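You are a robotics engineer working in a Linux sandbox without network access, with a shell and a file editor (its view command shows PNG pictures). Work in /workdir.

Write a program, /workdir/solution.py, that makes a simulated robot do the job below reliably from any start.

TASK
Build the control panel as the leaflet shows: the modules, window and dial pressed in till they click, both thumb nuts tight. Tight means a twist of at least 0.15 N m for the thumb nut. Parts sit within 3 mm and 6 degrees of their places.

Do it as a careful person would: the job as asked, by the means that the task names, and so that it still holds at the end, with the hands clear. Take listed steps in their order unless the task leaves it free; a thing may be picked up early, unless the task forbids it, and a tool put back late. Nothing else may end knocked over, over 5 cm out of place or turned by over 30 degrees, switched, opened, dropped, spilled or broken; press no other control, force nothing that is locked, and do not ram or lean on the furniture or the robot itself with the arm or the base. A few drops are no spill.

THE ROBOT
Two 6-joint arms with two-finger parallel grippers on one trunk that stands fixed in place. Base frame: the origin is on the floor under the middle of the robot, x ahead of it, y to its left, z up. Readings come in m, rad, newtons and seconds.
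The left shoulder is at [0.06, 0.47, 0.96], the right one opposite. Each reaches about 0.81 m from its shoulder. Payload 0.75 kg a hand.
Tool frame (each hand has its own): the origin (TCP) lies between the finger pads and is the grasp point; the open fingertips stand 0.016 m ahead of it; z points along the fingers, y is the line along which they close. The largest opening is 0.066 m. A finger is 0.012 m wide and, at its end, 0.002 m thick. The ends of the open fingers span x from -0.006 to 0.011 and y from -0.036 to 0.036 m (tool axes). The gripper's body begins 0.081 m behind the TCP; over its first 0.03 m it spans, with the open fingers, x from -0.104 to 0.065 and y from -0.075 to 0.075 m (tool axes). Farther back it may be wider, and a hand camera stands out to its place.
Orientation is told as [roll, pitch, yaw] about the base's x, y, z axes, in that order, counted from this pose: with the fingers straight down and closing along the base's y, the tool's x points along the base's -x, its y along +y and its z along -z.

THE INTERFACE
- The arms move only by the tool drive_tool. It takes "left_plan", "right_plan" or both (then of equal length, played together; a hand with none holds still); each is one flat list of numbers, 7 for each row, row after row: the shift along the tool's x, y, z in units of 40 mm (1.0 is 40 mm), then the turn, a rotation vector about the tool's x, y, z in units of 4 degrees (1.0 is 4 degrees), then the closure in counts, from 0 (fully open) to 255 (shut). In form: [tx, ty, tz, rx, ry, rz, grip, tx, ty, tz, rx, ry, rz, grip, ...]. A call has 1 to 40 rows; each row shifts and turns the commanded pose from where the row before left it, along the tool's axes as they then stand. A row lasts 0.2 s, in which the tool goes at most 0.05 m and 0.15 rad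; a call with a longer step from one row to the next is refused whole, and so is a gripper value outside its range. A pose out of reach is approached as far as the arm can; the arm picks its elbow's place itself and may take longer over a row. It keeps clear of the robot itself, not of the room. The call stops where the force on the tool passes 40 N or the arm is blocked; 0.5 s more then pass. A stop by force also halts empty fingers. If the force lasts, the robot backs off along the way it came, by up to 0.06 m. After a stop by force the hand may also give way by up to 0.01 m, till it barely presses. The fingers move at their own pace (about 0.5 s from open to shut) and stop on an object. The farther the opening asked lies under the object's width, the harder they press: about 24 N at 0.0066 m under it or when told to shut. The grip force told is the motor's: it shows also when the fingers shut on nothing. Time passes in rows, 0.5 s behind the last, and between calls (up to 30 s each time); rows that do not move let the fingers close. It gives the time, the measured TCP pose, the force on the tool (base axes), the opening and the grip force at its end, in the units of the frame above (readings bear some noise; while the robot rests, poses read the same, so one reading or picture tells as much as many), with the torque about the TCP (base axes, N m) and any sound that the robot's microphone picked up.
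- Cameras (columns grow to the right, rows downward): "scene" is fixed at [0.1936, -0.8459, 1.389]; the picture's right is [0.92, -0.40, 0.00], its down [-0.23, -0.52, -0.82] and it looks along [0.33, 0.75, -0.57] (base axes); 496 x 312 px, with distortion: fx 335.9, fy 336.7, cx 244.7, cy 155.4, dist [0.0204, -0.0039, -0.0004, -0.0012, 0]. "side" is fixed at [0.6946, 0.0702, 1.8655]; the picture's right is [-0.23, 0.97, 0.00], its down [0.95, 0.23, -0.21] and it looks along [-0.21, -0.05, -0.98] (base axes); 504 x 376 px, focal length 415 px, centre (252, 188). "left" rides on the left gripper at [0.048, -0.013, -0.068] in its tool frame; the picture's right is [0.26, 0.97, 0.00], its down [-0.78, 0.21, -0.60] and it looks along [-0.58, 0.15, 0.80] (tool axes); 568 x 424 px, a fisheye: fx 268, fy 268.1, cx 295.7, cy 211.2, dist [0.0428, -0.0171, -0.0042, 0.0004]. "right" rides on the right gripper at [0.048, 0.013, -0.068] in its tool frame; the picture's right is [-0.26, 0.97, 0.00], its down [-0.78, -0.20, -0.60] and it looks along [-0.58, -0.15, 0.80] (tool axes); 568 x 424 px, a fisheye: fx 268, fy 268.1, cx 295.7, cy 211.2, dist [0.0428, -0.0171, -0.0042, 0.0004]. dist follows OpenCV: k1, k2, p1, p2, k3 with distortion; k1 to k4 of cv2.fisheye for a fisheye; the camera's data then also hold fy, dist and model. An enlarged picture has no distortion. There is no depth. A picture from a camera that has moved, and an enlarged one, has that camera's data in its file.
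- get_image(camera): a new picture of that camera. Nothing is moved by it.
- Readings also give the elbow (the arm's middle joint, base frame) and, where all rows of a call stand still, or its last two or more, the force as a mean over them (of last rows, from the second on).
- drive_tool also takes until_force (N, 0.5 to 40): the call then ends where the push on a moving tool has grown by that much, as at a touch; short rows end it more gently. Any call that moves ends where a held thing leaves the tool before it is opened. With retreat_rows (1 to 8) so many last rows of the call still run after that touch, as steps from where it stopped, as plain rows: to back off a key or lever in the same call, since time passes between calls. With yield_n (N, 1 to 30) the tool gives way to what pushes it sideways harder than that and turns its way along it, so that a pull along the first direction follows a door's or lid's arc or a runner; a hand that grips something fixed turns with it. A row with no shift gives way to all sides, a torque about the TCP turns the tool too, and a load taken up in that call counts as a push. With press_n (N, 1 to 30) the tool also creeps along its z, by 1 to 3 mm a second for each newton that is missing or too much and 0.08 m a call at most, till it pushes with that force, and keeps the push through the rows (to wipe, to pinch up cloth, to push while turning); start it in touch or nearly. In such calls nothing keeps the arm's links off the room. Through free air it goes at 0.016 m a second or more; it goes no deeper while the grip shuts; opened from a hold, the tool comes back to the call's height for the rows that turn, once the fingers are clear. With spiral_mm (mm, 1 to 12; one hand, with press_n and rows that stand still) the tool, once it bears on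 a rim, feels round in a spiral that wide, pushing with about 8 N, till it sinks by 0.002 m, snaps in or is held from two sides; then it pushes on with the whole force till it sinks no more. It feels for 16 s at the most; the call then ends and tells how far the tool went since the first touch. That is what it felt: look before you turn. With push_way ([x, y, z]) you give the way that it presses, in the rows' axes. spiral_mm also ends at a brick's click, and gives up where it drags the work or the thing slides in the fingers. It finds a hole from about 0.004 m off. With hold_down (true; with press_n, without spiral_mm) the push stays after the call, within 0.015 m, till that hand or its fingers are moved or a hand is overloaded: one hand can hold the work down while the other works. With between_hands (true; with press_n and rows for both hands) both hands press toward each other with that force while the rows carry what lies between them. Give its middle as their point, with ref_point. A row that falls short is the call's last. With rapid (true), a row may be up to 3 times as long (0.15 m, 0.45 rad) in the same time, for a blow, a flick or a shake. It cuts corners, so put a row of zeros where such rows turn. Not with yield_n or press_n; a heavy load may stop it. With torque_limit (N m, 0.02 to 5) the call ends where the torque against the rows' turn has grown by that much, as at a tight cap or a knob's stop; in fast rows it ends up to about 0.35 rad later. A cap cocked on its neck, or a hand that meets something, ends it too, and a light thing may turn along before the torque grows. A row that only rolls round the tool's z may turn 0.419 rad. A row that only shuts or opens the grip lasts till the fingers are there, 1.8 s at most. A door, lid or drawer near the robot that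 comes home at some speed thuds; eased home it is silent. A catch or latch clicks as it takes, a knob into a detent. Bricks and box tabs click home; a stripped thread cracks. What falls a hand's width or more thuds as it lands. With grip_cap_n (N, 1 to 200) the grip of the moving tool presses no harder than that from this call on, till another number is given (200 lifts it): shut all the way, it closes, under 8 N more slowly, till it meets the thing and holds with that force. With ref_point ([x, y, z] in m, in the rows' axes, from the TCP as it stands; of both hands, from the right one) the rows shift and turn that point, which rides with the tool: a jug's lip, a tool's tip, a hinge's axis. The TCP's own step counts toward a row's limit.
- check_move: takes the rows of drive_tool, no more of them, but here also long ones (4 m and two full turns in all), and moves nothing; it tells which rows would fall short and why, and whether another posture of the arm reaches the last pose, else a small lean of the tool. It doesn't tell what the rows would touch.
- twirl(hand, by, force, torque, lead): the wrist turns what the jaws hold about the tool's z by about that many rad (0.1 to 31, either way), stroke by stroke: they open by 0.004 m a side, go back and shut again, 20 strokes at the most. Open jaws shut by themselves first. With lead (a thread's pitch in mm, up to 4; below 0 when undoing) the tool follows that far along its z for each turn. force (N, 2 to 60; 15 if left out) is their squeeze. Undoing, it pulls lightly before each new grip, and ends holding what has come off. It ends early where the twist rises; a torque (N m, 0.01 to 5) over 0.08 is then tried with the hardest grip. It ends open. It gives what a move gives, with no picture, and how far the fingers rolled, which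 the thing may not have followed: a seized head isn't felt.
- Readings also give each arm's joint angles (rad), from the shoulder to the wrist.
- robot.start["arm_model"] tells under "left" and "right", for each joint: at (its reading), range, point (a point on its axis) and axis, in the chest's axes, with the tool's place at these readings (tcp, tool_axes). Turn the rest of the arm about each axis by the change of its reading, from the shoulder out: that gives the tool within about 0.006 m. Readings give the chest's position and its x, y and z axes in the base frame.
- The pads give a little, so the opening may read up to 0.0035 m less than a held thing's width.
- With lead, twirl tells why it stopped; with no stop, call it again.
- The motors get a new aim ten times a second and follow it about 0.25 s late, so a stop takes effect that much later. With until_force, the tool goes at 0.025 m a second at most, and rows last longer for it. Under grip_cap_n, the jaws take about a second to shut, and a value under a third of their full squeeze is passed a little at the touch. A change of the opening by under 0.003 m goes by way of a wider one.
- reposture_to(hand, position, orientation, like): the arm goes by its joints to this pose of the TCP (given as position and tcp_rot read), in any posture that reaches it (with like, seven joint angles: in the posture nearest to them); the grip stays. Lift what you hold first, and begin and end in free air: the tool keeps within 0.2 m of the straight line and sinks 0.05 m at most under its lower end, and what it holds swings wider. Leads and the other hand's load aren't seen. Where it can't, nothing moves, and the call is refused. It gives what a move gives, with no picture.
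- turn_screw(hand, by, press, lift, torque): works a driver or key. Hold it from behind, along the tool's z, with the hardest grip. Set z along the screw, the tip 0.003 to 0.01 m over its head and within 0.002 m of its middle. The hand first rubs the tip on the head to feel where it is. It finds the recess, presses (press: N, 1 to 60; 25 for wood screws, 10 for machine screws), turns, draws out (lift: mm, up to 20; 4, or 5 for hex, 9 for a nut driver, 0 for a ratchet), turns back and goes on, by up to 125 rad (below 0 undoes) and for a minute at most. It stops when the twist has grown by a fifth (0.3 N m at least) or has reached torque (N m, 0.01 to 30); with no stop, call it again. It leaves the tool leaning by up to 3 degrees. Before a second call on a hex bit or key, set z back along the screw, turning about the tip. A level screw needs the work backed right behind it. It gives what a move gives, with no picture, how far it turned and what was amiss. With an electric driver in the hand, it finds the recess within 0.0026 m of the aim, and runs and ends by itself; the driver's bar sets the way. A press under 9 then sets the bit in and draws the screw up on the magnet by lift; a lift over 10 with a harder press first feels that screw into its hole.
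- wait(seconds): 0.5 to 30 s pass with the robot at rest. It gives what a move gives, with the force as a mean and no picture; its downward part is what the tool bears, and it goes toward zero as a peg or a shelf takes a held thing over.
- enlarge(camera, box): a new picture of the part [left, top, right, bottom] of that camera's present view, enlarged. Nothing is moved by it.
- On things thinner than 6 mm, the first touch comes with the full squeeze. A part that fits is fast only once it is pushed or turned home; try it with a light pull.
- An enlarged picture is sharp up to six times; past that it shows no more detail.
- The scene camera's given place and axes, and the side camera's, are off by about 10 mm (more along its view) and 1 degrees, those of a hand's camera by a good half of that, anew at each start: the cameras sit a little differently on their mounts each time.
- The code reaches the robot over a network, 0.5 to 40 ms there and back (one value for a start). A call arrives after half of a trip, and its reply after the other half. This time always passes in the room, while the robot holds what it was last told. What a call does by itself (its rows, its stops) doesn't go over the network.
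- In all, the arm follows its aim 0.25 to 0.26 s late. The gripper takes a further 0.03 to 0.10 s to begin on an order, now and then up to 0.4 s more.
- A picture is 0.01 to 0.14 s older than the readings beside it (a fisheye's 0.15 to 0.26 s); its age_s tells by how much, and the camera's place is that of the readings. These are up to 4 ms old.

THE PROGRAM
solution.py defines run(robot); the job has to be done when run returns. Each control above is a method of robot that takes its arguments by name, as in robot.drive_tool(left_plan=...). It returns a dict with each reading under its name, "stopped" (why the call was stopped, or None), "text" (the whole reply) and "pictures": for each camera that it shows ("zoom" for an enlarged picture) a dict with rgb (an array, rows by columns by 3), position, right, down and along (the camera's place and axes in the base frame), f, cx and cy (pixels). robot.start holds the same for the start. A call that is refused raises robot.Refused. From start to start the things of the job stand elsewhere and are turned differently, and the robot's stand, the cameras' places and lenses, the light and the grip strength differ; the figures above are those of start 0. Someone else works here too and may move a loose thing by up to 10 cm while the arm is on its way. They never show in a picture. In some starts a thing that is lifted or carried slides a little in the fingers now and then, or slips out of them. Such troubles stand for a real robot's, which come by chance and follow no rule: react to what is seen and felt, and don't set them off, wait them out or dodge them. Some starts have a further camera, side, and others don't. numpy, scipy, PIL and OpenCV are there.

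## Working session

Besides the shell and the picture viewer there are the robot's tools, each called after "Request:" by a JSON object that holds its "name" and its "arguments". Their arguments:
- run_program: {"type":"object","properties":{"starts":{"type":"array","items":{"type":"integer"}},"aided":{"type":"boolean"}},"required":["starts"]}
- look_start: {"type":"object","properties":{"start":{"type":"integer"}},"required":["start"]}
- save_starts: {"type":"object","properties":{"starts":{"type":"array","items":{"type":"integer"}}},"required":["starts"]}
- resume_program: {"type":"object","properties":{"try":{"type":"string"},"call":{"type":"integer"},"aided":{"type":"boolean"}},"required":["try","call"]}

Start 0 reads:
time: 0.0
left_position: [0.3695, 0.1957, 1.0094]
left_tcp_rot: [0.016, 0.016, -0.003]
left_ft_force: [0.0, 0.3, -0.1]
left_torque: [-0.01, -0.03, -0.01]
left_finger_gap: 0.0661
left_grip_force: 0.1
left_joint angles: [0.726, 0.206, 0.0, 1.473, -0.002, 1.485, 0.721]
left_elbow: [0.152, 0.3884, 1.241]
right_position: [0.2784, -0.0761, 1.0525]
right_tcp_rot: [-0.017, 0.009, 0.005]
right_ft_force: [0.0, -0.7, 0.5]
right_torque: [-0.02, 0.02, -0.01]
right_finger_gap: 0.0657
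right_grip_force: 0.0
right_joint angles: [1.065, 0.339, 0.0, 1.134, 0.0, 1.689, 1.059]
right_elbow: [0.1347, -0.3334, 1.2234]
chest position: [-0.0002, -0.0, 0.96]
chest axes: [[1.0, 0.0, 0.0], [0.0, 1.0, 0.0], [0.0, 0.0, 1.0]]
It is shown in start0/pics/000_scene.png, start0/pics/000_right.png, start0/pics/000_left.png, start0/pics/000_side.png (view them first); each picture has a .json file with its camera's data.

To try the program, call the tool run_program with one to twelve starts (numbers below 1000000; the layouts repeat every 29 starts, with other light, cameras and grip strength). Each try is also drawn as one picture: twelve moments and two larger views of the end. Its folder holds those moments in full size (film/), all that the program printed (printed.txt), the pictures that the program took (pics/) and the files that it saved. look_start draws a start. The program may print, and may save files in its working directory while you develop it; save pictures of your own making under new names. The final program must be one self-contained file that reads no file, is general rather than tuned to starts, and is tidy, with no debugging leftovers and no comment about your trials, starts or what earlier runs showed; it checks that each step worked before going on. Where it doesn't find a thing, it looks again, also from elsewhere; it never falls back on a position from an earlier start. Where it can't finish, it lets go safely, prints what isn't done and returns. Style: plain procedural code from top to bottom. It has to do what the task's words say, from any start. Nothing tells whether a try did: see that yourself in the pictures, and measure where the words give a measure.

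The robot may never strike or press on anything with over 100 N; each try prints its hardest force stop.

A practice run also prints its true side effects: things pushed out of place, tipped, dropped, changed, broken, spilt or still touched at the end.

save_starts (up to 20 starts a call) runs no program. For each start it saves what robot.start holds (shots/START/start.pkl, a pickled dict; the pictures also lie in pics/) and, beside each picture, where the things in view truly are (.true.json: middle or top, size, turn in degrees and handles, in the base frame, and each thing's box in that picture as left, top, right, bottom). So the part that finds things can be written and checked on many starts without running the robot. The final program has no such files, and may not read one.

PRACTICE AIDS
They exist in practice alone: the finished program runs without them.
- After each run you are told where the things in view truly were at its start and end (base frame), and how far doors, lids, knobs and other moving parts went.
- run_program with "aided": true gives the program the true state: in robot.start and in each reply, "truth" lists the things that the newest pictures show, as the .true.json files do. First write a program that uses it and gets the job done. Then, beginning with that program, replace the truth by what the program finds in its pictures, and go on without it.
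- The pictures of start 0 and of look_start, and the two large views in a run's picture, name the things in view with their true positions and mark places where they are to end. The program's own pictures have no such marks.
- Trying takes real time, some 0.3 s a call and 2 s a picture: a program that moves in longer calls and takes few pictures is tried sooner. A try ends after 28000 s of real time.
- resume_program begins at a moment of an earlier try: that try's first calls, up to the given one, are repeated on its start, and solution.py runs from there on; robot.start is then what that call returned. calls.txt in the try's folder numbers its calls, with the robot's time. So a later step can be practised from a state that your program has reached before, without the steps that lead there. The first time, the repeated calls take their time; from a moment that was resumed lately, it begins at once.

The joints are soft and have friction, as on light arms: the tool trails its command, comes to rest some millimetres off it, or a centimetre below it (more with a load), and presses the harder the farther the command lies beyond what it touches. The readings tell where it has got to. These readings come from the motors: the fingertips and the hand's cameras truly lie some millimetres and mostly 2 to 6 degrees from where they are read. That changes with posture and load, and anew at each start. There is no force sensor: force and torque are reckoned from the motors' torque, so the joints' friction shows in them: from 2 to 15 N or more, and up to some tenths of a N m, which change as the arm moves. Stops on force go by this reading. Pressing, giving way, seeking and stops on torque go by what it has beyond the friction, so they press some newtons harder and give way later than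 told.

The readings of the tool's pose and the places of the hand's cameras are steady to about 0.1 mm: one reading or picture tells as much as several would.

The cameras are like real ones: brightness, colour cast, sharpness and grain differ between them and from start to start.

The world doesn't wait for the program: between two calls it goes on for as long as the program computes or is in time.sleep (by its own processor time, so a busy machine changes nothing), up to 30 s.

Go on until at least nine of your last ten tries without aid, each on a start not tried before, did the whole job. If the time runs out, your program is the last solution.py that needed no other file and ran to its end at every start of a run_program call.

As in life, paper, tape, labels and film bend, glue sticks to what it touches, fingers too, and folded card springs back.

```bash
cd /workdir; ls -laR . | head -50; for f in start0/pics/*.json; do echo $f; cat $f; echo; done; nproc; free -g; python3 -c "import cv2, scipy, numpy; print(cv2.__version__, scipy.__version__, numpy.__version__)"
```

```text
.:
total 16
drwxr-xr-x  4 agent agent 4096 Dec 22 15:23 .
drwxr-xr-x 22 root  root  4096 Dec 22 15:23 ..
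drwxr-xr-x  2 agent agent 4096 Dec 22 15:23 pics
drwxr-xr-x  3 agent agent 4096 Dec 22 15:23 start0

./pics:
total 8
drwxr-xr-x 2 agent agent 4096 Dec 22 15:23 .
drwxr-xr-x 4 agent agent 4096 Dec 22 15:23 ..

./start0:
total 12
drwxr-xr-x 3 agent agent 4096 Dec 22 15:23 .
drwxr-xr-x 4 agent agent 4096 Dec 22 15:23 ..
drwxr-xr-x 2 agent agent 4096 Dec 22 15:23 pics

./start0/pics:
total 1116
drwxr-xr-x 2 agent agent   4096 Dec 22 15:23 .
drwxr-xr-x 3 agent agent   4096 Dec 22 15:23 ..
-rw-r--r-- 1 agent agent    274 Jan  1  1970 000_left.json
-rw-r--r-- 1 agent agent 324329 Jan  1  1970 000_left.png
-rw-r--r-- 1 agent agent    278 Jan  1  1970 000_right.json
-rw-r--r-- 1 agent agent 295850 Jan  1  1970 000_right.png
-rw-r--r-- 1 agent agent    278 Jan  1  1970 000_scene.json
-rw-r--r-- 1 agent agent 219871 Jan  1  1970 000_scene.png
-rw-r--r-- 1 agent agent    197 Jan  1  1970 000_side.json
-rw-r--r-- 1 agent agent 267273 Jan  1  1970 000_side.png
start0/pics/000_left.json
{"position": [0.3226, 0.1831, 1.0779], "right": [-0.2538, 0.967, 0.0197], "down": [0.7854, 0.1942, 0.5878], "along": [0.5645, 0.1647, -0.8088], "f": 268.0, "cx": 295.7, "cy": 211.2, "fy": 268.1, "dist": [0.0428, -0.0171, -0.0042, 0.0004], "model": "fisheye", "age_s": 0.198}
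start0/pics/000_right.json
{"position": [0.2314, -0.0627, 1.1212], "right": [0.2493, 0.9683, -0.0193], "down": [0.7827, -0.1896, 0.5928], "along": [0.5704, -0.1628, -0.8051], "f": 268.0, "cx": 295.7, "cy": 211.2, "fy": 268.1, "dist": [0.0428, -0.0171, -0.0042, 0.0004], "model": "fisheye", "age_s": 0.159}
start0/pics/000_scene.json
{"position": [0.1936, -0.8459, 1.389], "right": [0.9167, -0.3996, 0.0], "down": [-0.2286, -0.5244, -0.8202], "along": [0.3277, 0.7519, -0.5721], "f": 335.9, "cx": 244.7, "cy": 155.4, "fy": 336.7, "dist": [0.0204, -0.0039, -0.0004, -0.0012, 0], "model": "radial", "age_s": 0.024}
start0/pics/000_side.json
{"position": [0.6946, 0.0702, 1.8655], "right": [-0.232, 0.9727, 0.0], "down": [0.9504, 0.2267, -0.2129], "along": [-0.2071, -0.0494, -0.9771], "f": 414.7, "cx": 252.0, "cy": 188.0, "age_s": 0.033}
2
               total        used        free      shared  buff/cache   available
Mem:               3           0           3           0           0           3
Swap:              0           0           0
4.12.0 1.16.1 2.3.5
```

View /workdir/start0/pics/000_scene.png

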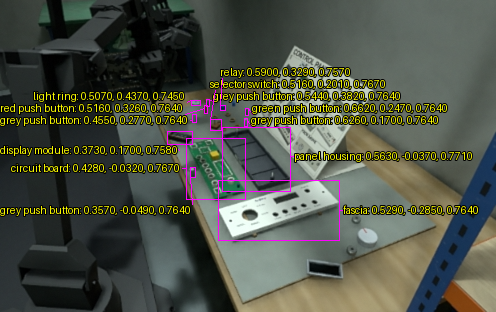

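View /workdir/start0/pics/000_right.png

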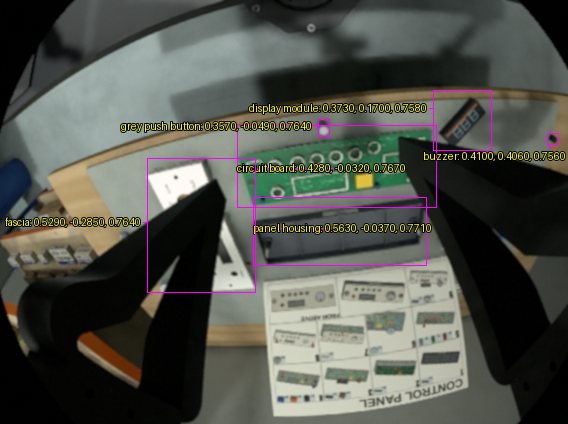

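View /workdir/start0/pics/000_left.png

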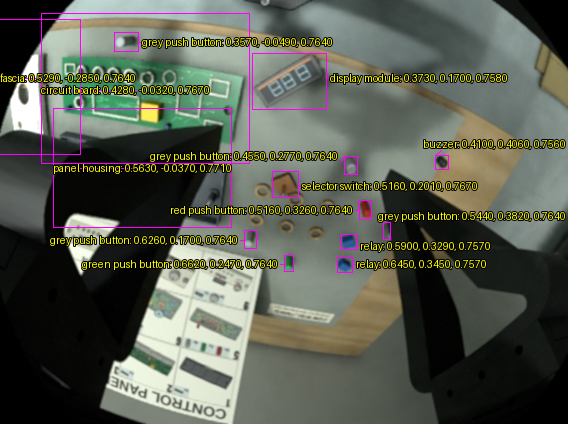

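View /workdir/start0/pics/000_side.png

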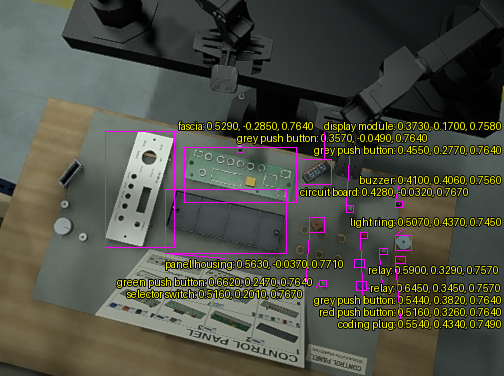

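Request:
{"name": "save_starts", "arguments": {"starts": [0,1,2,3,4,5,6,7,8,9,10,11,12,13,14,15,16,17,18,19]}}

```text
shots/0: start.pkl, pics/000_scene.true.json, pics/000_right.true.json, pics/000_left.true.json, pics/000_side.true.json
shots/1: start.pkl, pics/000_scene.true.json, pics/000_right.true.json, pics/000_left.true.json, pics/000_side.true.json
shots/2: start.pkl, pics/000_scene.true.json, pics/000_right.true.json, pics/000_left.true.json, pics/000_side.true.json
shots/3: start.pkl, pics/000_scene.true.json, pics/000_right.true.json, pics/000_left.true.json, pics/000_side.true.json
shots/4: start.pkl, pics/000_scene.true.json, pics/000_right.true.json, pics/000_left.true.json, pics/000_side.true.json
shots/5: start.pkl, pics/000_scene.true.json, pics/000_right.true.json, pics/000_left.true.json, pics/000_side.true.json
shots/6: start.pkl, pics/000_scene.true.json, pics/000_right.true.json, pics/000_left.true.json, pics/000_side.true.json
shots/7: start.pkl, pics/000_scene.true.json, pics/000_right.true.json, pics/000_left.true.json, pics/000_side.true.json
shots/8: start.pkl, pics/000_scene.true.json, pics/000_right.true.json, pics/000_left.true.json, pics/000_side.true.json
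shots/9: start.pkl, pics/000_scene.true.json, pics/000_right.true.json, pics/000_left.true.json, pics/000_side.true.json
shots/10: start.pkl, pics/000_scene.true.json, pics/000_right.true.json, pics/000_left.true.json, pics/000_side.true.json
shots/11: start.pkl, pics/000_scene.true.json, pics/000_right.true.json, pics/000_left.true.json, pics/000_side.true.json
shots/12: start.pkl, pics/000_scene.true.json, pics/000_right.true.json, pics/000_left.true.json, pics/000_side.true.json
shots/13: start.pkl, pics/000_scene.true.json, pics/000_right.true.json, pics/000_left.true.json, pics/000_side.true.json
shots/14: start.pkl, pics/000_scene.true.json, pics/000_right.true.json, pics/000_left.true.json, pics/000_side.true.json
shots/15: start.pkl, pics/000_scene.true.json, pics/000_right.true.json, pics/000_left.true.json, pics/000_side.true.json
shots/16: start.pkl, pics/000_scene.true.json, pics/000_right.true.json, pics/000_left.true.json, pics/000_side.true.json
shots/17: start.pkl, pics/000_scene.true.json, pics/000_right.true.json, pics/000_left.true.json, pics/000_side.true.json
shots/18: start.pkl, pics/000_scene.true.json, pics/000_right.true.json, pics/000_left.true.json, pics/000_side.true.json
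shots/19: start.pkl, pics/000_scene.true.json, pics/000_right.true.json, pics/000_left.true.json, pics/000_side.true.json
```

Request:
{"name": "save_starts", "arguments": {"starts": [20,21,22,23,24,25,26,27,28]}}

```text
shots/20: start.pkl, pics/000_scene.true.json, pics/000_right.true.json, pics/000_left.true.json, pics/000_side.true.json
shots/21: start.pkl, pics/000_scene.true.json, pics/000_right.true.json, pics/000_left.true.json, pics/000_side.true.json
shots/22: start.pkl, pics/000_scene.true.json, pics/000_right.true.json, pics/000_left.true.json, pics/000_side.true.json
shots/23: start.pkl, pics/000_scene.true.json, pics/000_right.true.json, pics/000_left.true.json, pics/000_side.true.json
shots/24: start.pkl, pics/000_scene.true.json, pics/000_right.true.json, pics/000_left.true.json, pics/000_side.true.json
shots/25: start.pkl, pics/000_scene.true.json, pics/000_right.true.json, pics/000_left.true.json, pics/000_side.true.json
shots/26: start.pkl, pics/000_scene.true.json, pics/000_right.true.json, pics/000_left.true.json, pics/000_side.true.json
shots/27: start.pkl, pics/000_scene.true.json, pics/000_right.true.json, pics/000_left.true.json, pics/000_side.true.json
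shots/28: start.pkl, pics/000_scene.true.json, pics/000_right.true.json, pics/000_left.true.json, pics/000_side.true.json
```

```bash
cd /workdir; ls shots/0 shots/0/pics; cat shots/0/pics/000_side.true.json; echo; python3 -c "
import pickle
d=pickle.load(open('shots/0/start.pkl','rb'))
for k,v in d.items():
    if k=='pictures':
        for c,p in v.items(): print(c,{a:(b if a!='rgb' else b.shape) for a,b in p.items()})
    else: print(k,repr(v))
"; pip list 2>/dev/null; which gcc g++ cc
```

```text
shots/0:
pics
start.pkl

shots/0/pics:
000_left.json
000_left.png
000_left.true.json
000_right.json
000_right.png
000_right.true.json
000_scene.json
000_scene.png
000_scene.true.json
000_side.json
000_side.png
000_side.true.json
{"time_s": 0.0, "things": [{"name": "panel housing", "centre": [0.563, -0.037, 0.771], "size": [0.306, 0.102, 0.045], "yaw": -90.0, "tilt": 0, "foot_top_z": [0.749, 0.794], "box": [165, 189, 286, 253]}, {"name": "circuit board", "centre": [0.428, -0.032, 0.767], "size": [0.296, 0.092, 0.019], "yaw": -90.0, "tilt": 0, "foot_top_z": [0.758, 0.777], "box": [184, 147, 296, 202]}, {"name": "grey push button", "centre": [0.626, 0.17, 0.764], "size": [0.014, 0.014, 0.03], "yaw": -28.0, "tilt": 0, "foot_top_z": [0.749, 0.779]}, {"name": "grey push button", "centre": [0.544, 0.382, 0.764], "size": [0.014, 0.014, 0.03], "yaw": 131.0, "tilt": 0, "foot_top_z": [0.749, 0.779], "box": [379, 248, 387, 254]}, {"name": "grey push button", "centre": [0.455, 0.277, 0.764], "size": [0.014, 0.014, 0.03], "yaw": 24.0, "tilt": 0, "foot_top_z": [0.749, 0.779], "box": [346, 205, 353, 212]}, {"name": "grey push button", "centre": [0.357, -0.049, 0.764], "size": [0.014, 0.014, 0.03], "yaw": 39.0, "tilt": 0, "foot_top_z": [0.749, 0.779], "box": [237, 144, 243, 152]}, {"name":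 "green push button", "centre": [0.662, 0.247, 0.764], "size": [0.014, 0.014, 0.03], "yaw": -108.0, "tilt": 0, "foot_top_z": [0.749, 0.779], "box": [319, 280, 326, 286]}, {"name": "red push button", "centre": [0.516, 0.326, 0.764], "size": [0.014, 0.014, 0.03], "yaw": -27.0, "tilt": 0, "foot_top_z": [0.749, 0.779], "box": [360, 232, 367, 238]}, {"name": "light ring", "centre": [0.507, 0.437, 0.745], "size": [0.04, 0.04, 0.01], "yaw": -107.0, "tilt": 0, "foot_top_z": [0.74, 0.75], "box": [395, 235, 411, 250]}, {"name": "fascia", "centre": [0.529, -0.285, 0.764], "size": [0.306, 0.102, 0.013], "yaw": 0.0, "tilt": 0, "foot_top_z": [0.758, 0.771], "box": [105, 131, 174, 247]}, {"name": "display module", "centre": [0.373, 0.17, 0.758], "size": [0.08, 0.03, 0.018], "yaw": -44.0, "tilt": 0, "foot_top_z": [0.749, 0.767], "box": [301, 159, 331, 184]}, {"name": "selector switch", "centre": [0.516, 0.201, 0.767], "size": [0.028, 0.028, 0.036], "yaw": -139.0, "tilt": 0, "foot_top_z": [0.749, 0.785], "box": [309, 217, 324, 232]}, {"name": "relay", "centre": [0.59, 0.329, 0.757], "size": [0.02, 0.015, 0.016], "yaw": -56.0, "tilt": 0, "foot_top_z": [0.749, 0.765], "box": [354, 259, 364, 267]}, {"name": "relay", "centre": [0.645, 0.345, 0.757], "size": [0.02, 0.015, 0.016], "yaw": 70.0, "tilt": 0, "foot_top_z": [0.749, 0.765], "box": [356, 281, 366, 290]}, {"name": "coding plug", "centre": [0.554, 0.434, 0.749], "size": [0.018, 0.012, 0.017], "yaw": -11.0, "tilt": 90, "foot_top_z": [0.74, 0.758], "box": [395, 256, 405, 263]}, {"name": "buzzer", "centre": [0.41, 0.406, 0.756], "size": [0.014, 0.014, 0.015], "yaw": 9.0, "tilt": 0, "foot_top_z": [0.749, 0.764], "box": [395, 201, 402, 207]}]}
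stopped None
text 'time: 0.0\nleft_position: [0.3695, 0.1957, 1.0094]\nleft_tcp_rot: [0.016, 0.016, -0.003]\nleft_ft_force: [0.0, 0.3, -0.1]\nleft_torque: [-0.01, -0.03, -0.01]\nleft_finger_gap: 0.0661\nleft_grip_force: 0.1\nleft_joint angles: [0.726, 0.206, 0.0, 1.473, -0.002, 1.485, 0.721]\nleft_elbow: [0.152, 0.3884, 1.241]\nright_position: [0.2784, -0.0761, 1.0525]\nright_tcp_rot: [-0.017, 0.009, 0.005]\nright_ft_force: [0.0, -0.7, 0.5]\nright_torque: [-0.02, 0.02, -0.01]\nright_finger_gap: 0.0657\nright_grip_force: 0.0\nright_joint angles: [1.065, 0.339, 0.0, 1.134, 0.0, 1.689, 1.059]\nright_elbow: [0.1347, -0.3334, 1.2234]\nchest position: [-0.0002, -0.0, 0.96]\nchest axes: [[1.0, 0.0, 0.0], [0.0, 1.0, 0.0], [0.0, 0.0, 1.0]]'
time 0.0
left_position [0.3695, 0.1957, 1.0094]
left_tcp_rot [0.016, 0.016, -0.003]
left_ft_force [0.0, 0.3, -0.1]
left_torque [-0.01, -0.03, -0.01]
left_finger_gap 0.0661
left_grip_force 0.1
left_joint angles [0.726, 0.206, 0.0, 1.473, -0.002, 1.485, 0.721]
left_elbow [0.152, 0.3884, 1.241]
right_position [0.2784, -0.0761, 1.0525]
right_tcp_rot [-0.017, 0.009, 0.005]
right_ft_force [0.0, -0.7, 0.5]
right_torque [-0.02, 0.02, -0.01]
right_finger_gap 0.0657
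right_grip_force 0.0
right_joint angles [1.065, 0.339, 0.0, 1.134, 0.0, 1.689, 1.059]
right_elbow [0.1347, -0.3334, 1.2234]
chest position [-0.0002, -0.0, 0.96]
chest axes [[1.0, 0.0, 0.0], [0.0, 1.0, 0.0], [0.0, 0.0, 1.0]]
scene {'position': array([ 0.1936, -0.8459,  1.389 ]), 'right': array([ 0.9167, -0.3996,  0.    ]), 'down': array([-0.2286, -0.5244, -0.8202]), 'along': array([ 0.3277,  0.7519, -0.5721]), 'f': 335.9, 'cx': 244.7, 'cy': 155.4, 'fy': 336.7, 'dist': array([ 0.0204, -0.0039, -0.0004, -0.0012,  0.    ]), 'model': 'radial', 'age_s': 0.024, 'rgb': (312, 496, 3)}
right {'position': array([ 0.2314, -0.0627,  1.1212]), 'right': array([ 0.2493,  0.9683, -0.0193]), 'down': array([ 0.7827, -0.1896,  0.5928]), 'along': array([ 0.5704, -0.1628, -0.8051]), 'f': 268.0, 'cx': 295.7, 'cy': 211.2, 'fy': 268.1, 'dist': array([ 0.0428, -0.0171, -0.0042,  0.0004]), 'model': 'fisheye', 'age_s': 0.159, 'rgb': (424, 568, 3)}
left {'position': array([0.3226, 0.1831, 1.0779]), 'right': array([-0.2538,  0.967 ,  0.0197]), 'down': array([0.7854, 0.1942, 0.5878]), 'along': array([ 0.5645,  0.1647, -0.8088]), 'f': 268.0, 'cx': 295.7, 'cy': 211.2, 'fy': 268.1, 'dist': array([ 0.0428, -0.0171, -0.0042,  0.0004]), 'model': 'fisheye', 'age_s': 0.198, 'rgb': (424, 568, 3)}
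side {'position': array([0.6946, 0.0702, 1.8655]), 'right': array([-0.232 ,  0.9727,  0.    ]), 'down': array([ 0.9504,  0.2267, -0.2129]), 'along': array([-0.2071, -0.0494, -0.9771]), 'f': 414.7, 'cx': 252.0, 'cy': 188.0, 'age_s': 0.033, 'rgb': (376, 504, 3)}
arm_model {'left': {'at': [0.72553, 0.2063, 0.0, 1.47323, -0.00105, 1.4844, 0.72134], 'range': [[-3.05433, 3.05433], [-1.81514, 1.22173], [0.0, 0.0], [0.03491, 3.10669], [-3.05433, 3.05433], [-1.8326, 2.19911], [-3.05433, 3.05433]], 'point': [[0.06, 0.47, -0.048], [0.06, 0.47, 0.0], [0.06, 0.47, 0.0], [0.1496, 0.3905, 0.2814], [0.2983, 0.2586, 0.2597], [0.3727, 0.1926, 0.2489], [0.371, 0.1943, 0.1442]], 'axis': [[0.0, 0.0, -1.0], [0.6635, 0.7481, 0.0], [0.0, 0.0, 0.0], [0.6635, 0.7481, 0.0], [-0.7437, 0.6596, 0.1085], [0.6636, 0.7481, 0.001], [0.0161, -0.0156, 0.9997]], 'slides': [False, False, False, False, False, False, False], 'tcp': [0.3696, 0.1958, 0.0492], 'tool_axes': [[-0.9999, 0.0033, 0.0153], [0.0035, 0.9999, 0.0156], [-0.0153, 0.0156, -0.9998]]}, 'right': {'at': [1.065, 0.33894, 0.0, 1.13446, -0.00017, 1.68896, 1.05889], 'range': [[-3.05433, 3.05433], [-1.81514, 1.22173], [0.0, 0.0], [0.03491, 3.10669], [-3.05433, 3.05433], [-1.8326, 2.19911], [-3.05433, 3.05433]], 'point': [[0.06, -0.47, -0.0481], [0.06, -0.47, 0.0], [0.06, -0.47, 0.0], [0.1355, -0.3336, 0.2631], [0.232, -0.1595, 0.2826], [0.2802, -0.0724, 0.2923], [0.2792, -0.0743, 0.1876]], 'axis': [[0.0, 0.0, 1.0], [-0.8748, 0.4845, 0.0], [0.0, 0.0, 0.0], [-0.8748, 0.4845, 0.0], [0.4822, 0.8707, 0.0973], [-0.8748, 0.4845, -0.0002], [-0.0099, -0.0181, -0.9998]], 'slides': [False, False, False, False, False, False, False], 'tcp': [0.2783, -0.076, 0.0926], 'tool_axes': [[-0.9999, -0.0053, 0.0092], [-0.0055, 0.9998, -0.0181], [-0.0091, -0.0181, -0.9998]]}}which: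 no gcc in (/usr/local/sbin:/usr/local/bin:/usr/sbin:/usr/bin:/sbin:/bin)
which: no g++ in (/usr/local/sbin:/usr/local/bin:/usr/sbin:/usr/bin:/sbin:/bin)
which: no cc in (/usr/local/sbin:/usr/local/bin:/usr/sbin:/usr/bin:/sbin:/bin)
```

View /workdir/tmp/a.png

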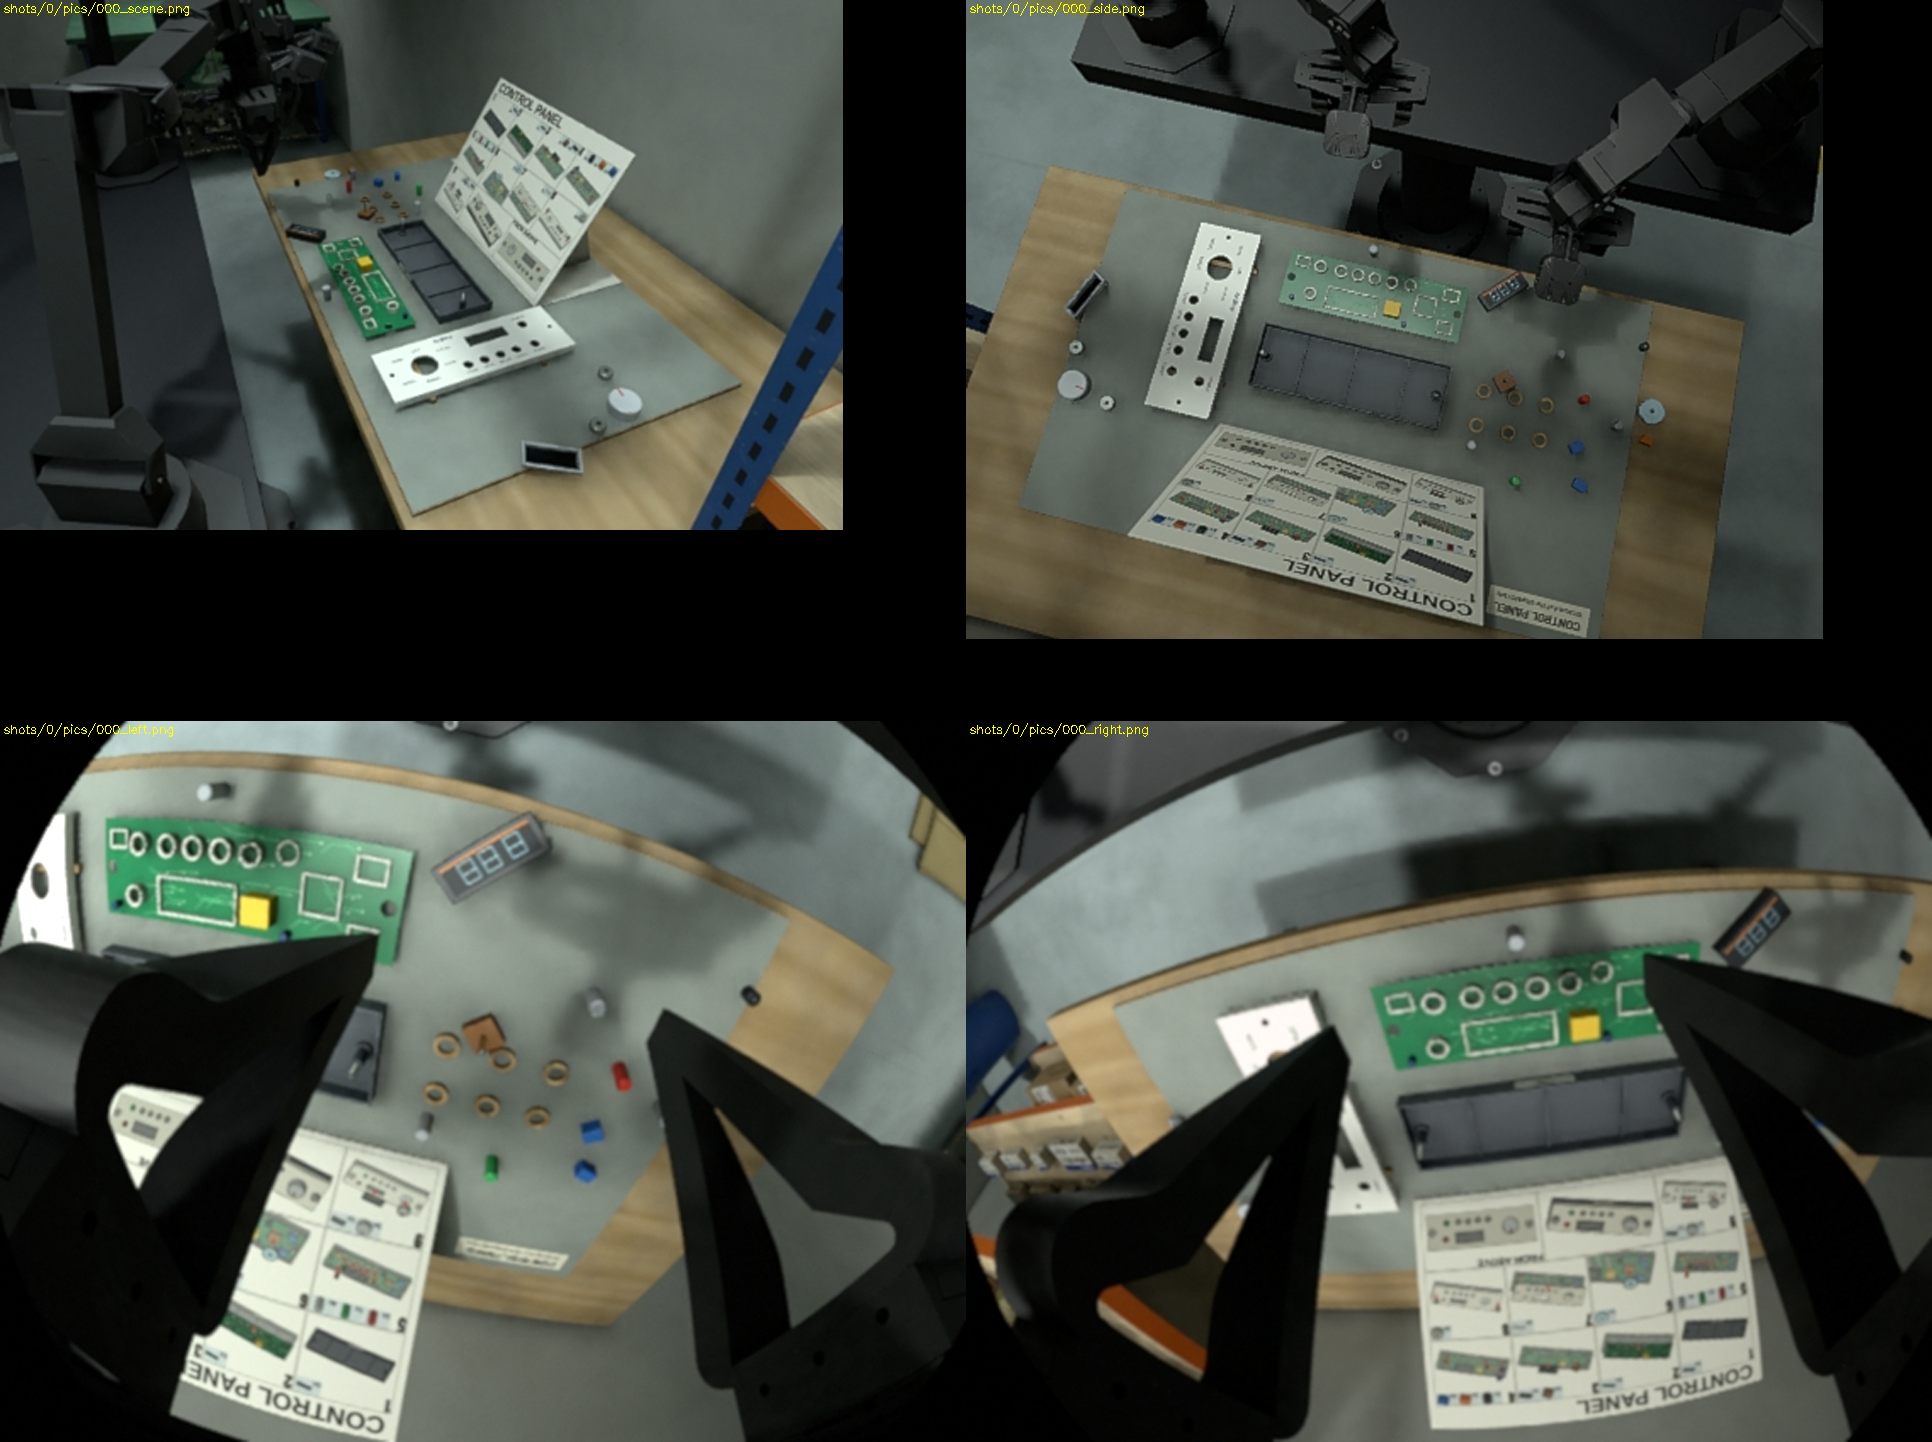

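```bash
cd /workdir; python3 tmp/mont.py tmp/a.png 4 1.0 shots/{1,2,3,4,5,6,7,8,9,10,11,12}/pics/000_side.png
cat > solution.py <<'E'
import numpy as np
def run(robot):
    for box in ([260,255,470,420],[260,340,370,420],[360,330,470,410],[260,270,370,350],[360,260,470,340],[235,115,440,270]):
        r=robot.enlarge(camera="right",box=box)
        print({k:(v if k!='pictures' else {c:{a:(b if a!='rgb' else b.shape) for a,b in p.items()} for c,p in v.items()}) for k,v in r.items()})
    for box in ([40,140,130,260],[290,150,420,300],[170,140,300,260],[95,120,185,255]):
        r=robot.enlarge(camera="side",box=box)
        print(r.get('truth'))
    r=robot.enlarge(camera="scene",box=[250,40,380,185])
E
```

```text
(no output)
```

View /workdir/tmp/a.png

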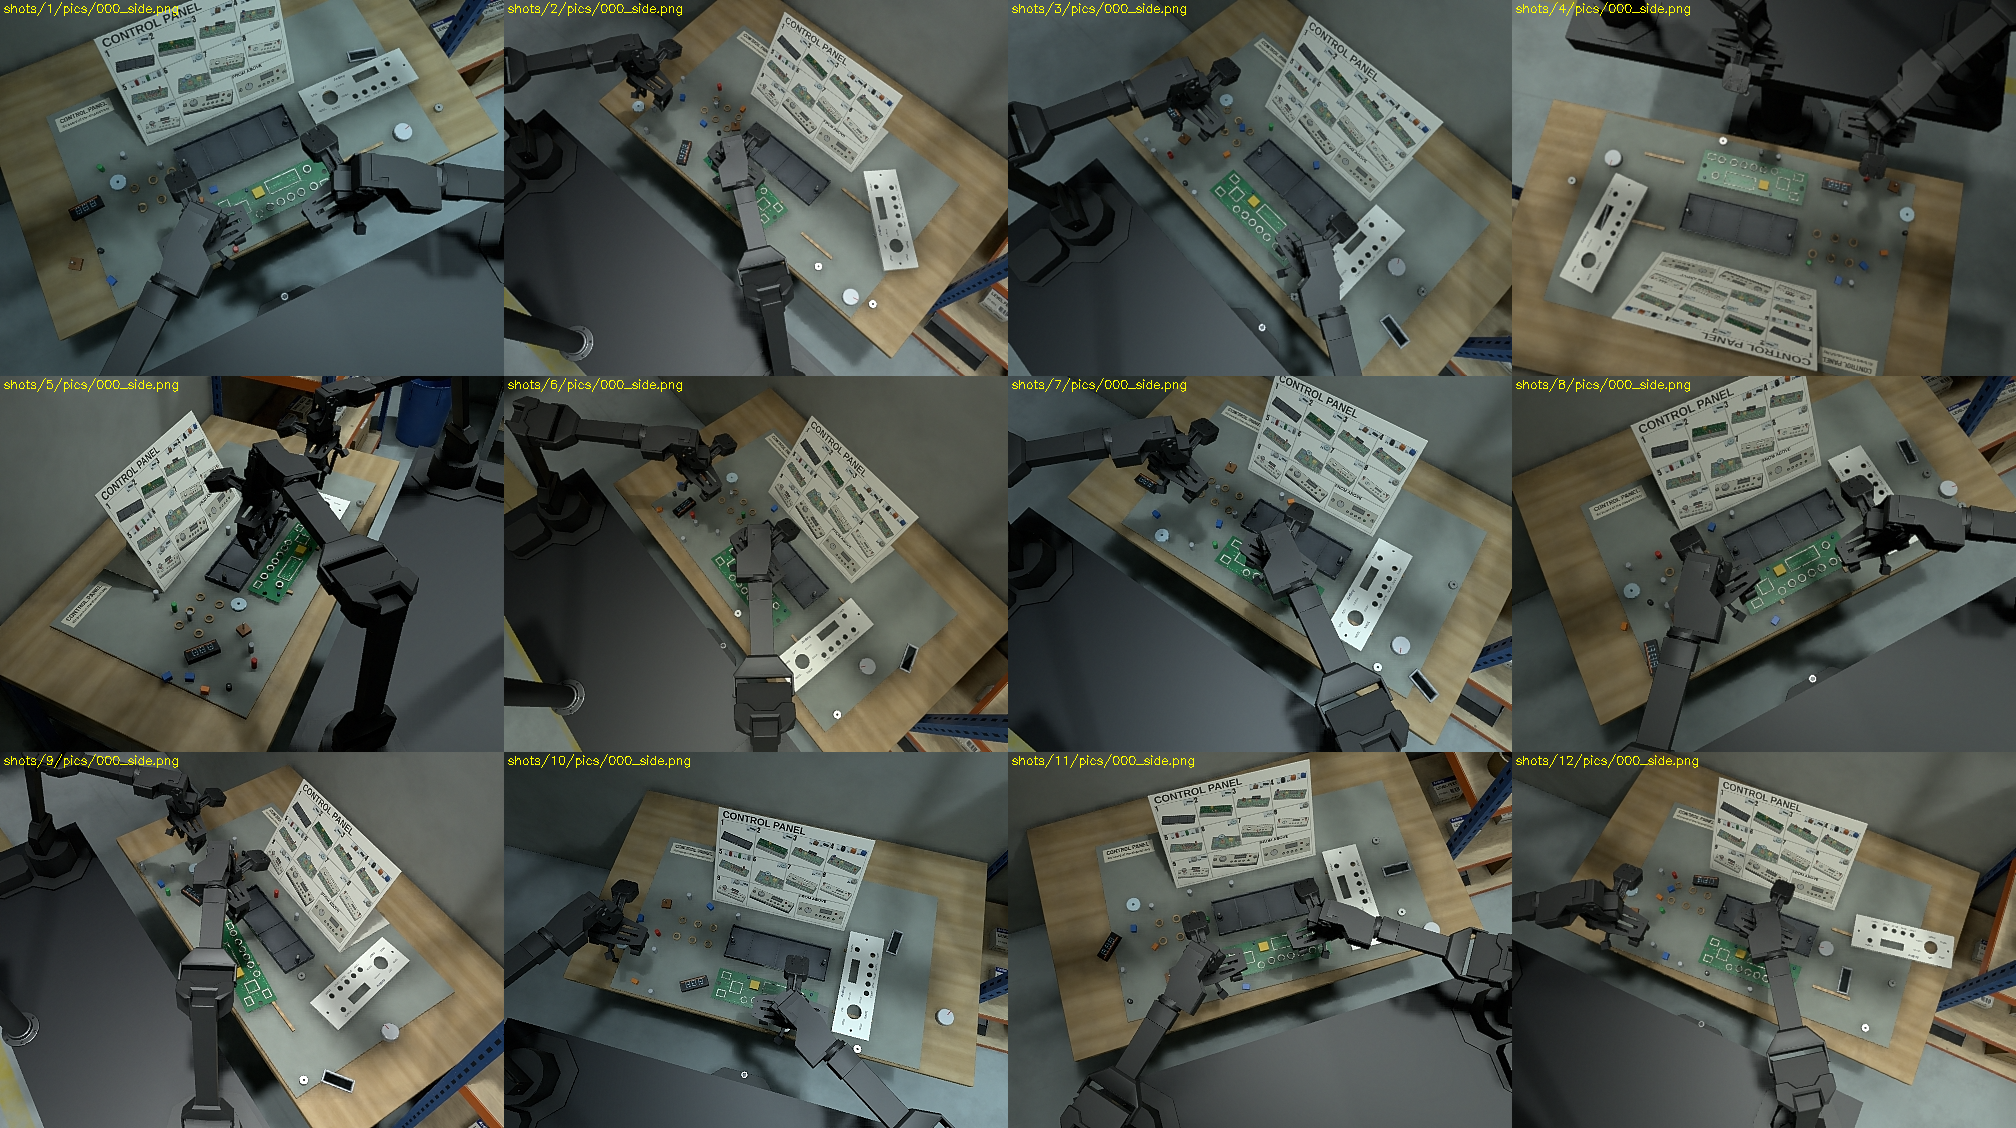

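Request:
{"name": "run_program", "arguments": {"starts": [0], "aided": true}}

```text
start 0: the program ran to its end; ended at 0 s after 11 calls; force stops 0; side effects: none; picture: runs/003_start0/film.png
truly, at the start (base frame, m): panel housing middle [0.563, -0.037, 0.771], turned -90.0 degrees; circuit board middle [0.428, -0.032, 0.767], turned -90.0 degrees; grey push button middle [0.626, 0.17, 0.764], turned -28.0 degrees; grey push button middle [0.544, 0.382, 0.764], turned 131.0 degrees; grey push button middle [0.455, 0.277, 0.764], turned 24.0 degrees; grey push button middle [0.357, -0.049, 0.764], turned 39.0 degrees; green push button middle [0.662, 0.247, 0.764], turned -108.0 degrees; red push button middle [0.516, 0.326, 0.764], turned -27.0 degrees; light ring middle [0.507, 0.437, 0.745], turned -107.0 degrees; fascia middle [0.529, -0.285, 0.764], turned 0.0 degrees; display module middle [0.373, 0.17, 0.758], turned -44.0 degrees; selector switch middle [0.516, 0.201, 0.767], turned -139.0 degrees; relay middle [0.59, 0.329, 0.757], turned -56.0 degrees; relay middle [0.645, 0.345, 0.757], turned 70.0 degrees; coding plug middle [0.554, 0.434, 0.749], turned -11.0 degrees; buzzer middle [0.41, 0.406, 0.756], turned 9.0 degrees
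truly, at the end (base frame, m): panel housing middle [0.563, -0.037, 0.771], turned -90.0 degrees; circuit board middle [0.428, -0.032, 0.767], turned -90.0 degrees; grey push button middle [0.626, 0.17, 0.764], turned -28.0 degrees; grey push button middle [0.544, 0.382, 0.764], turned 131.0 degrees; grey push button middle [0.455, 0.277, 0.764], turned 24.0 degrees; grey push button middle [0.357, -0.049, 0.764], turned 39.0 degrees; green push button middle [0.662, 0.247, 0.764], turned -108.0 degrees; red push button middle [0.516, 0.326, 0.764], turned -27.0 degrees; light ring middle [0.507, 0.437, 0.745], turned -107.0 degrees; fascia middle [0.529, -0.285, 0.764], turned 0.0 degrees; display module middle [0.373, 0.17, 0.758], turned -44.0 degrees; selector switch middle [0.516, 0.201, 0.767], turned -139.0 degrees; relay middle [0.59, 0.329, 0.757], turned -56.0 degrees; relay middle [0.645, 0.345, 0.757], turned 70.0 degrees; coding plug middle [0.554, 0.434, 0.749], turned -11.0 degrees; buzzer middle [0.41, 0.406, 0.756], turned 9.0 degrees
7], 'yaw': -11.0, 'tilt': 90, 'foot_top_z': [0.74, 0.758]}, {'name': 'buzzer', 'centre': [0.41, 0.406, 0.756], 'size': [0.014, 0.014, 0.015], 'yaw': 9.0, 'tilt': 0, 'foot_top_z': [0.749, 0.764]}]
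[{'name': 'panel housing', 'centre': [0.563, -0.037, 0.771], 'size': [0.306, 0.102, 0.045], 'yaw': -90.0, 'tilt': 0, 'foot_top_z': [0.749, 0.794]}, {'name': 'circuit board', 'centre': [0.428, -0.032, 0.767], 'size': [0.296, 0.092, 0.019], 'yaw': -90.0, 'tilt': 0, 'foot_top_z': [0.758, 0.777]}, {'name': 'grey push button', 'centre': [0.626, 0.17, 0.764], 'size': [0.014, 0.014, 0.03], 'yaw': -28.0, 'tilt': 0, 'foot_top_z': [0.749, 0.779]}, {'name': 'grey push button', 'centre': [0.544, 0.382, 0.764], 'size': [0.014, 0.014, 0.03], 'yaw': 131.0, 'tilt': 0, 'foot_top_z': [0.749, 0.779]}, {'name': 'grey push button', 'centre': [0.455, 0.277, 0.764], 'size': [0.014, 0.014, 0.03], 'yaw': 24.0, 'tilt': 0, 'foot_top_z': [0.749, 0.779]}, {'name': 'grey push button', 'centre': [0.357, -0.049, 0.764], 'size': [0.014, 0.014, 0.03], 'yaw': 39.0, 'tilt': 0, 'foot_top_z': [0.749, 0.779]}, {'name': 'green push button', 'centre': [0.662, 0.247, 0.764], 'size': [0.014, 0.014, 0.03], 'yaw': -108.0, 'tilt': 0, 'foot_top_z': [0.749, 0.779]}, {'name': 'red push button', 'centre': [0.516, 0.326, 0.764], 'size': [0.014, 0.014, 0.03], 'yaw': -27.0, 'tilt': 0, 'foot_top_z': [0.749, 0.779]}, {'name': 'light ring', 'centre': [0.507, 0.437, 0.745], 'size': [0.04, 0.04, 0.01], 'yaw': -107.0, 'tilt': 0, 'foot_top_z': [0.74, 0.75]}, {'name': 'fascia', 'centre': [0.529, -0.285, 0.764], 'size': [0.306, 0.102, 0.013], 'yaw': 0.0, 'tilt': 0, 'foot_top_z': [0.758, 0.771]}, {'name': 'display module', 'centre': [0.373, 0.17, 0.758], 'size': [0.08, 0.03, 0.018], 'yaw': -44.0, 'tilt': 0, 'foot_top_z': [0.749, 0.767]}, {'name': 'selector switch', 'centre': [0.516, 0.201, 0.767], 'size': [0.028, 0.028, 0.036], 'yaw': -139.0, 'tilt': 0, 'foot_top_z': [0.749, 0.785]}, {'name': 'relay', 'centre': [0.59, 0.329, 0.757],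 'size': [0.02, 0.015, 0.016], 'yaw': -56.0, 'tilt': 0, 'foot_top_z': [0.749, 0.765]}, {'name': 'relay', 'centre': [0.645, 0.345, 0.757], 'size': [0.02, 0.015, 0.016], 'yaw': 70.0, 'tilt': 0, 'foot_top_z': [0.749, 0.765]}, {'name': 'coding plug', 'centre': [0.554, 0.434, 0.749], 'size': [0.018, 0.012, 0.017], 'yaw': -11.0, 'tilt': 90, 'foot_top_z': [0.74, 0.758]}, {'name': 'buzzer', 'centre': [0.41, 0.406, 0.756], 'size': [0.014, 0.014, 0.015], 'yaw': 9.0, 'tilt': 0, 'foot_top_z': [0.749, 0.764]}]
```

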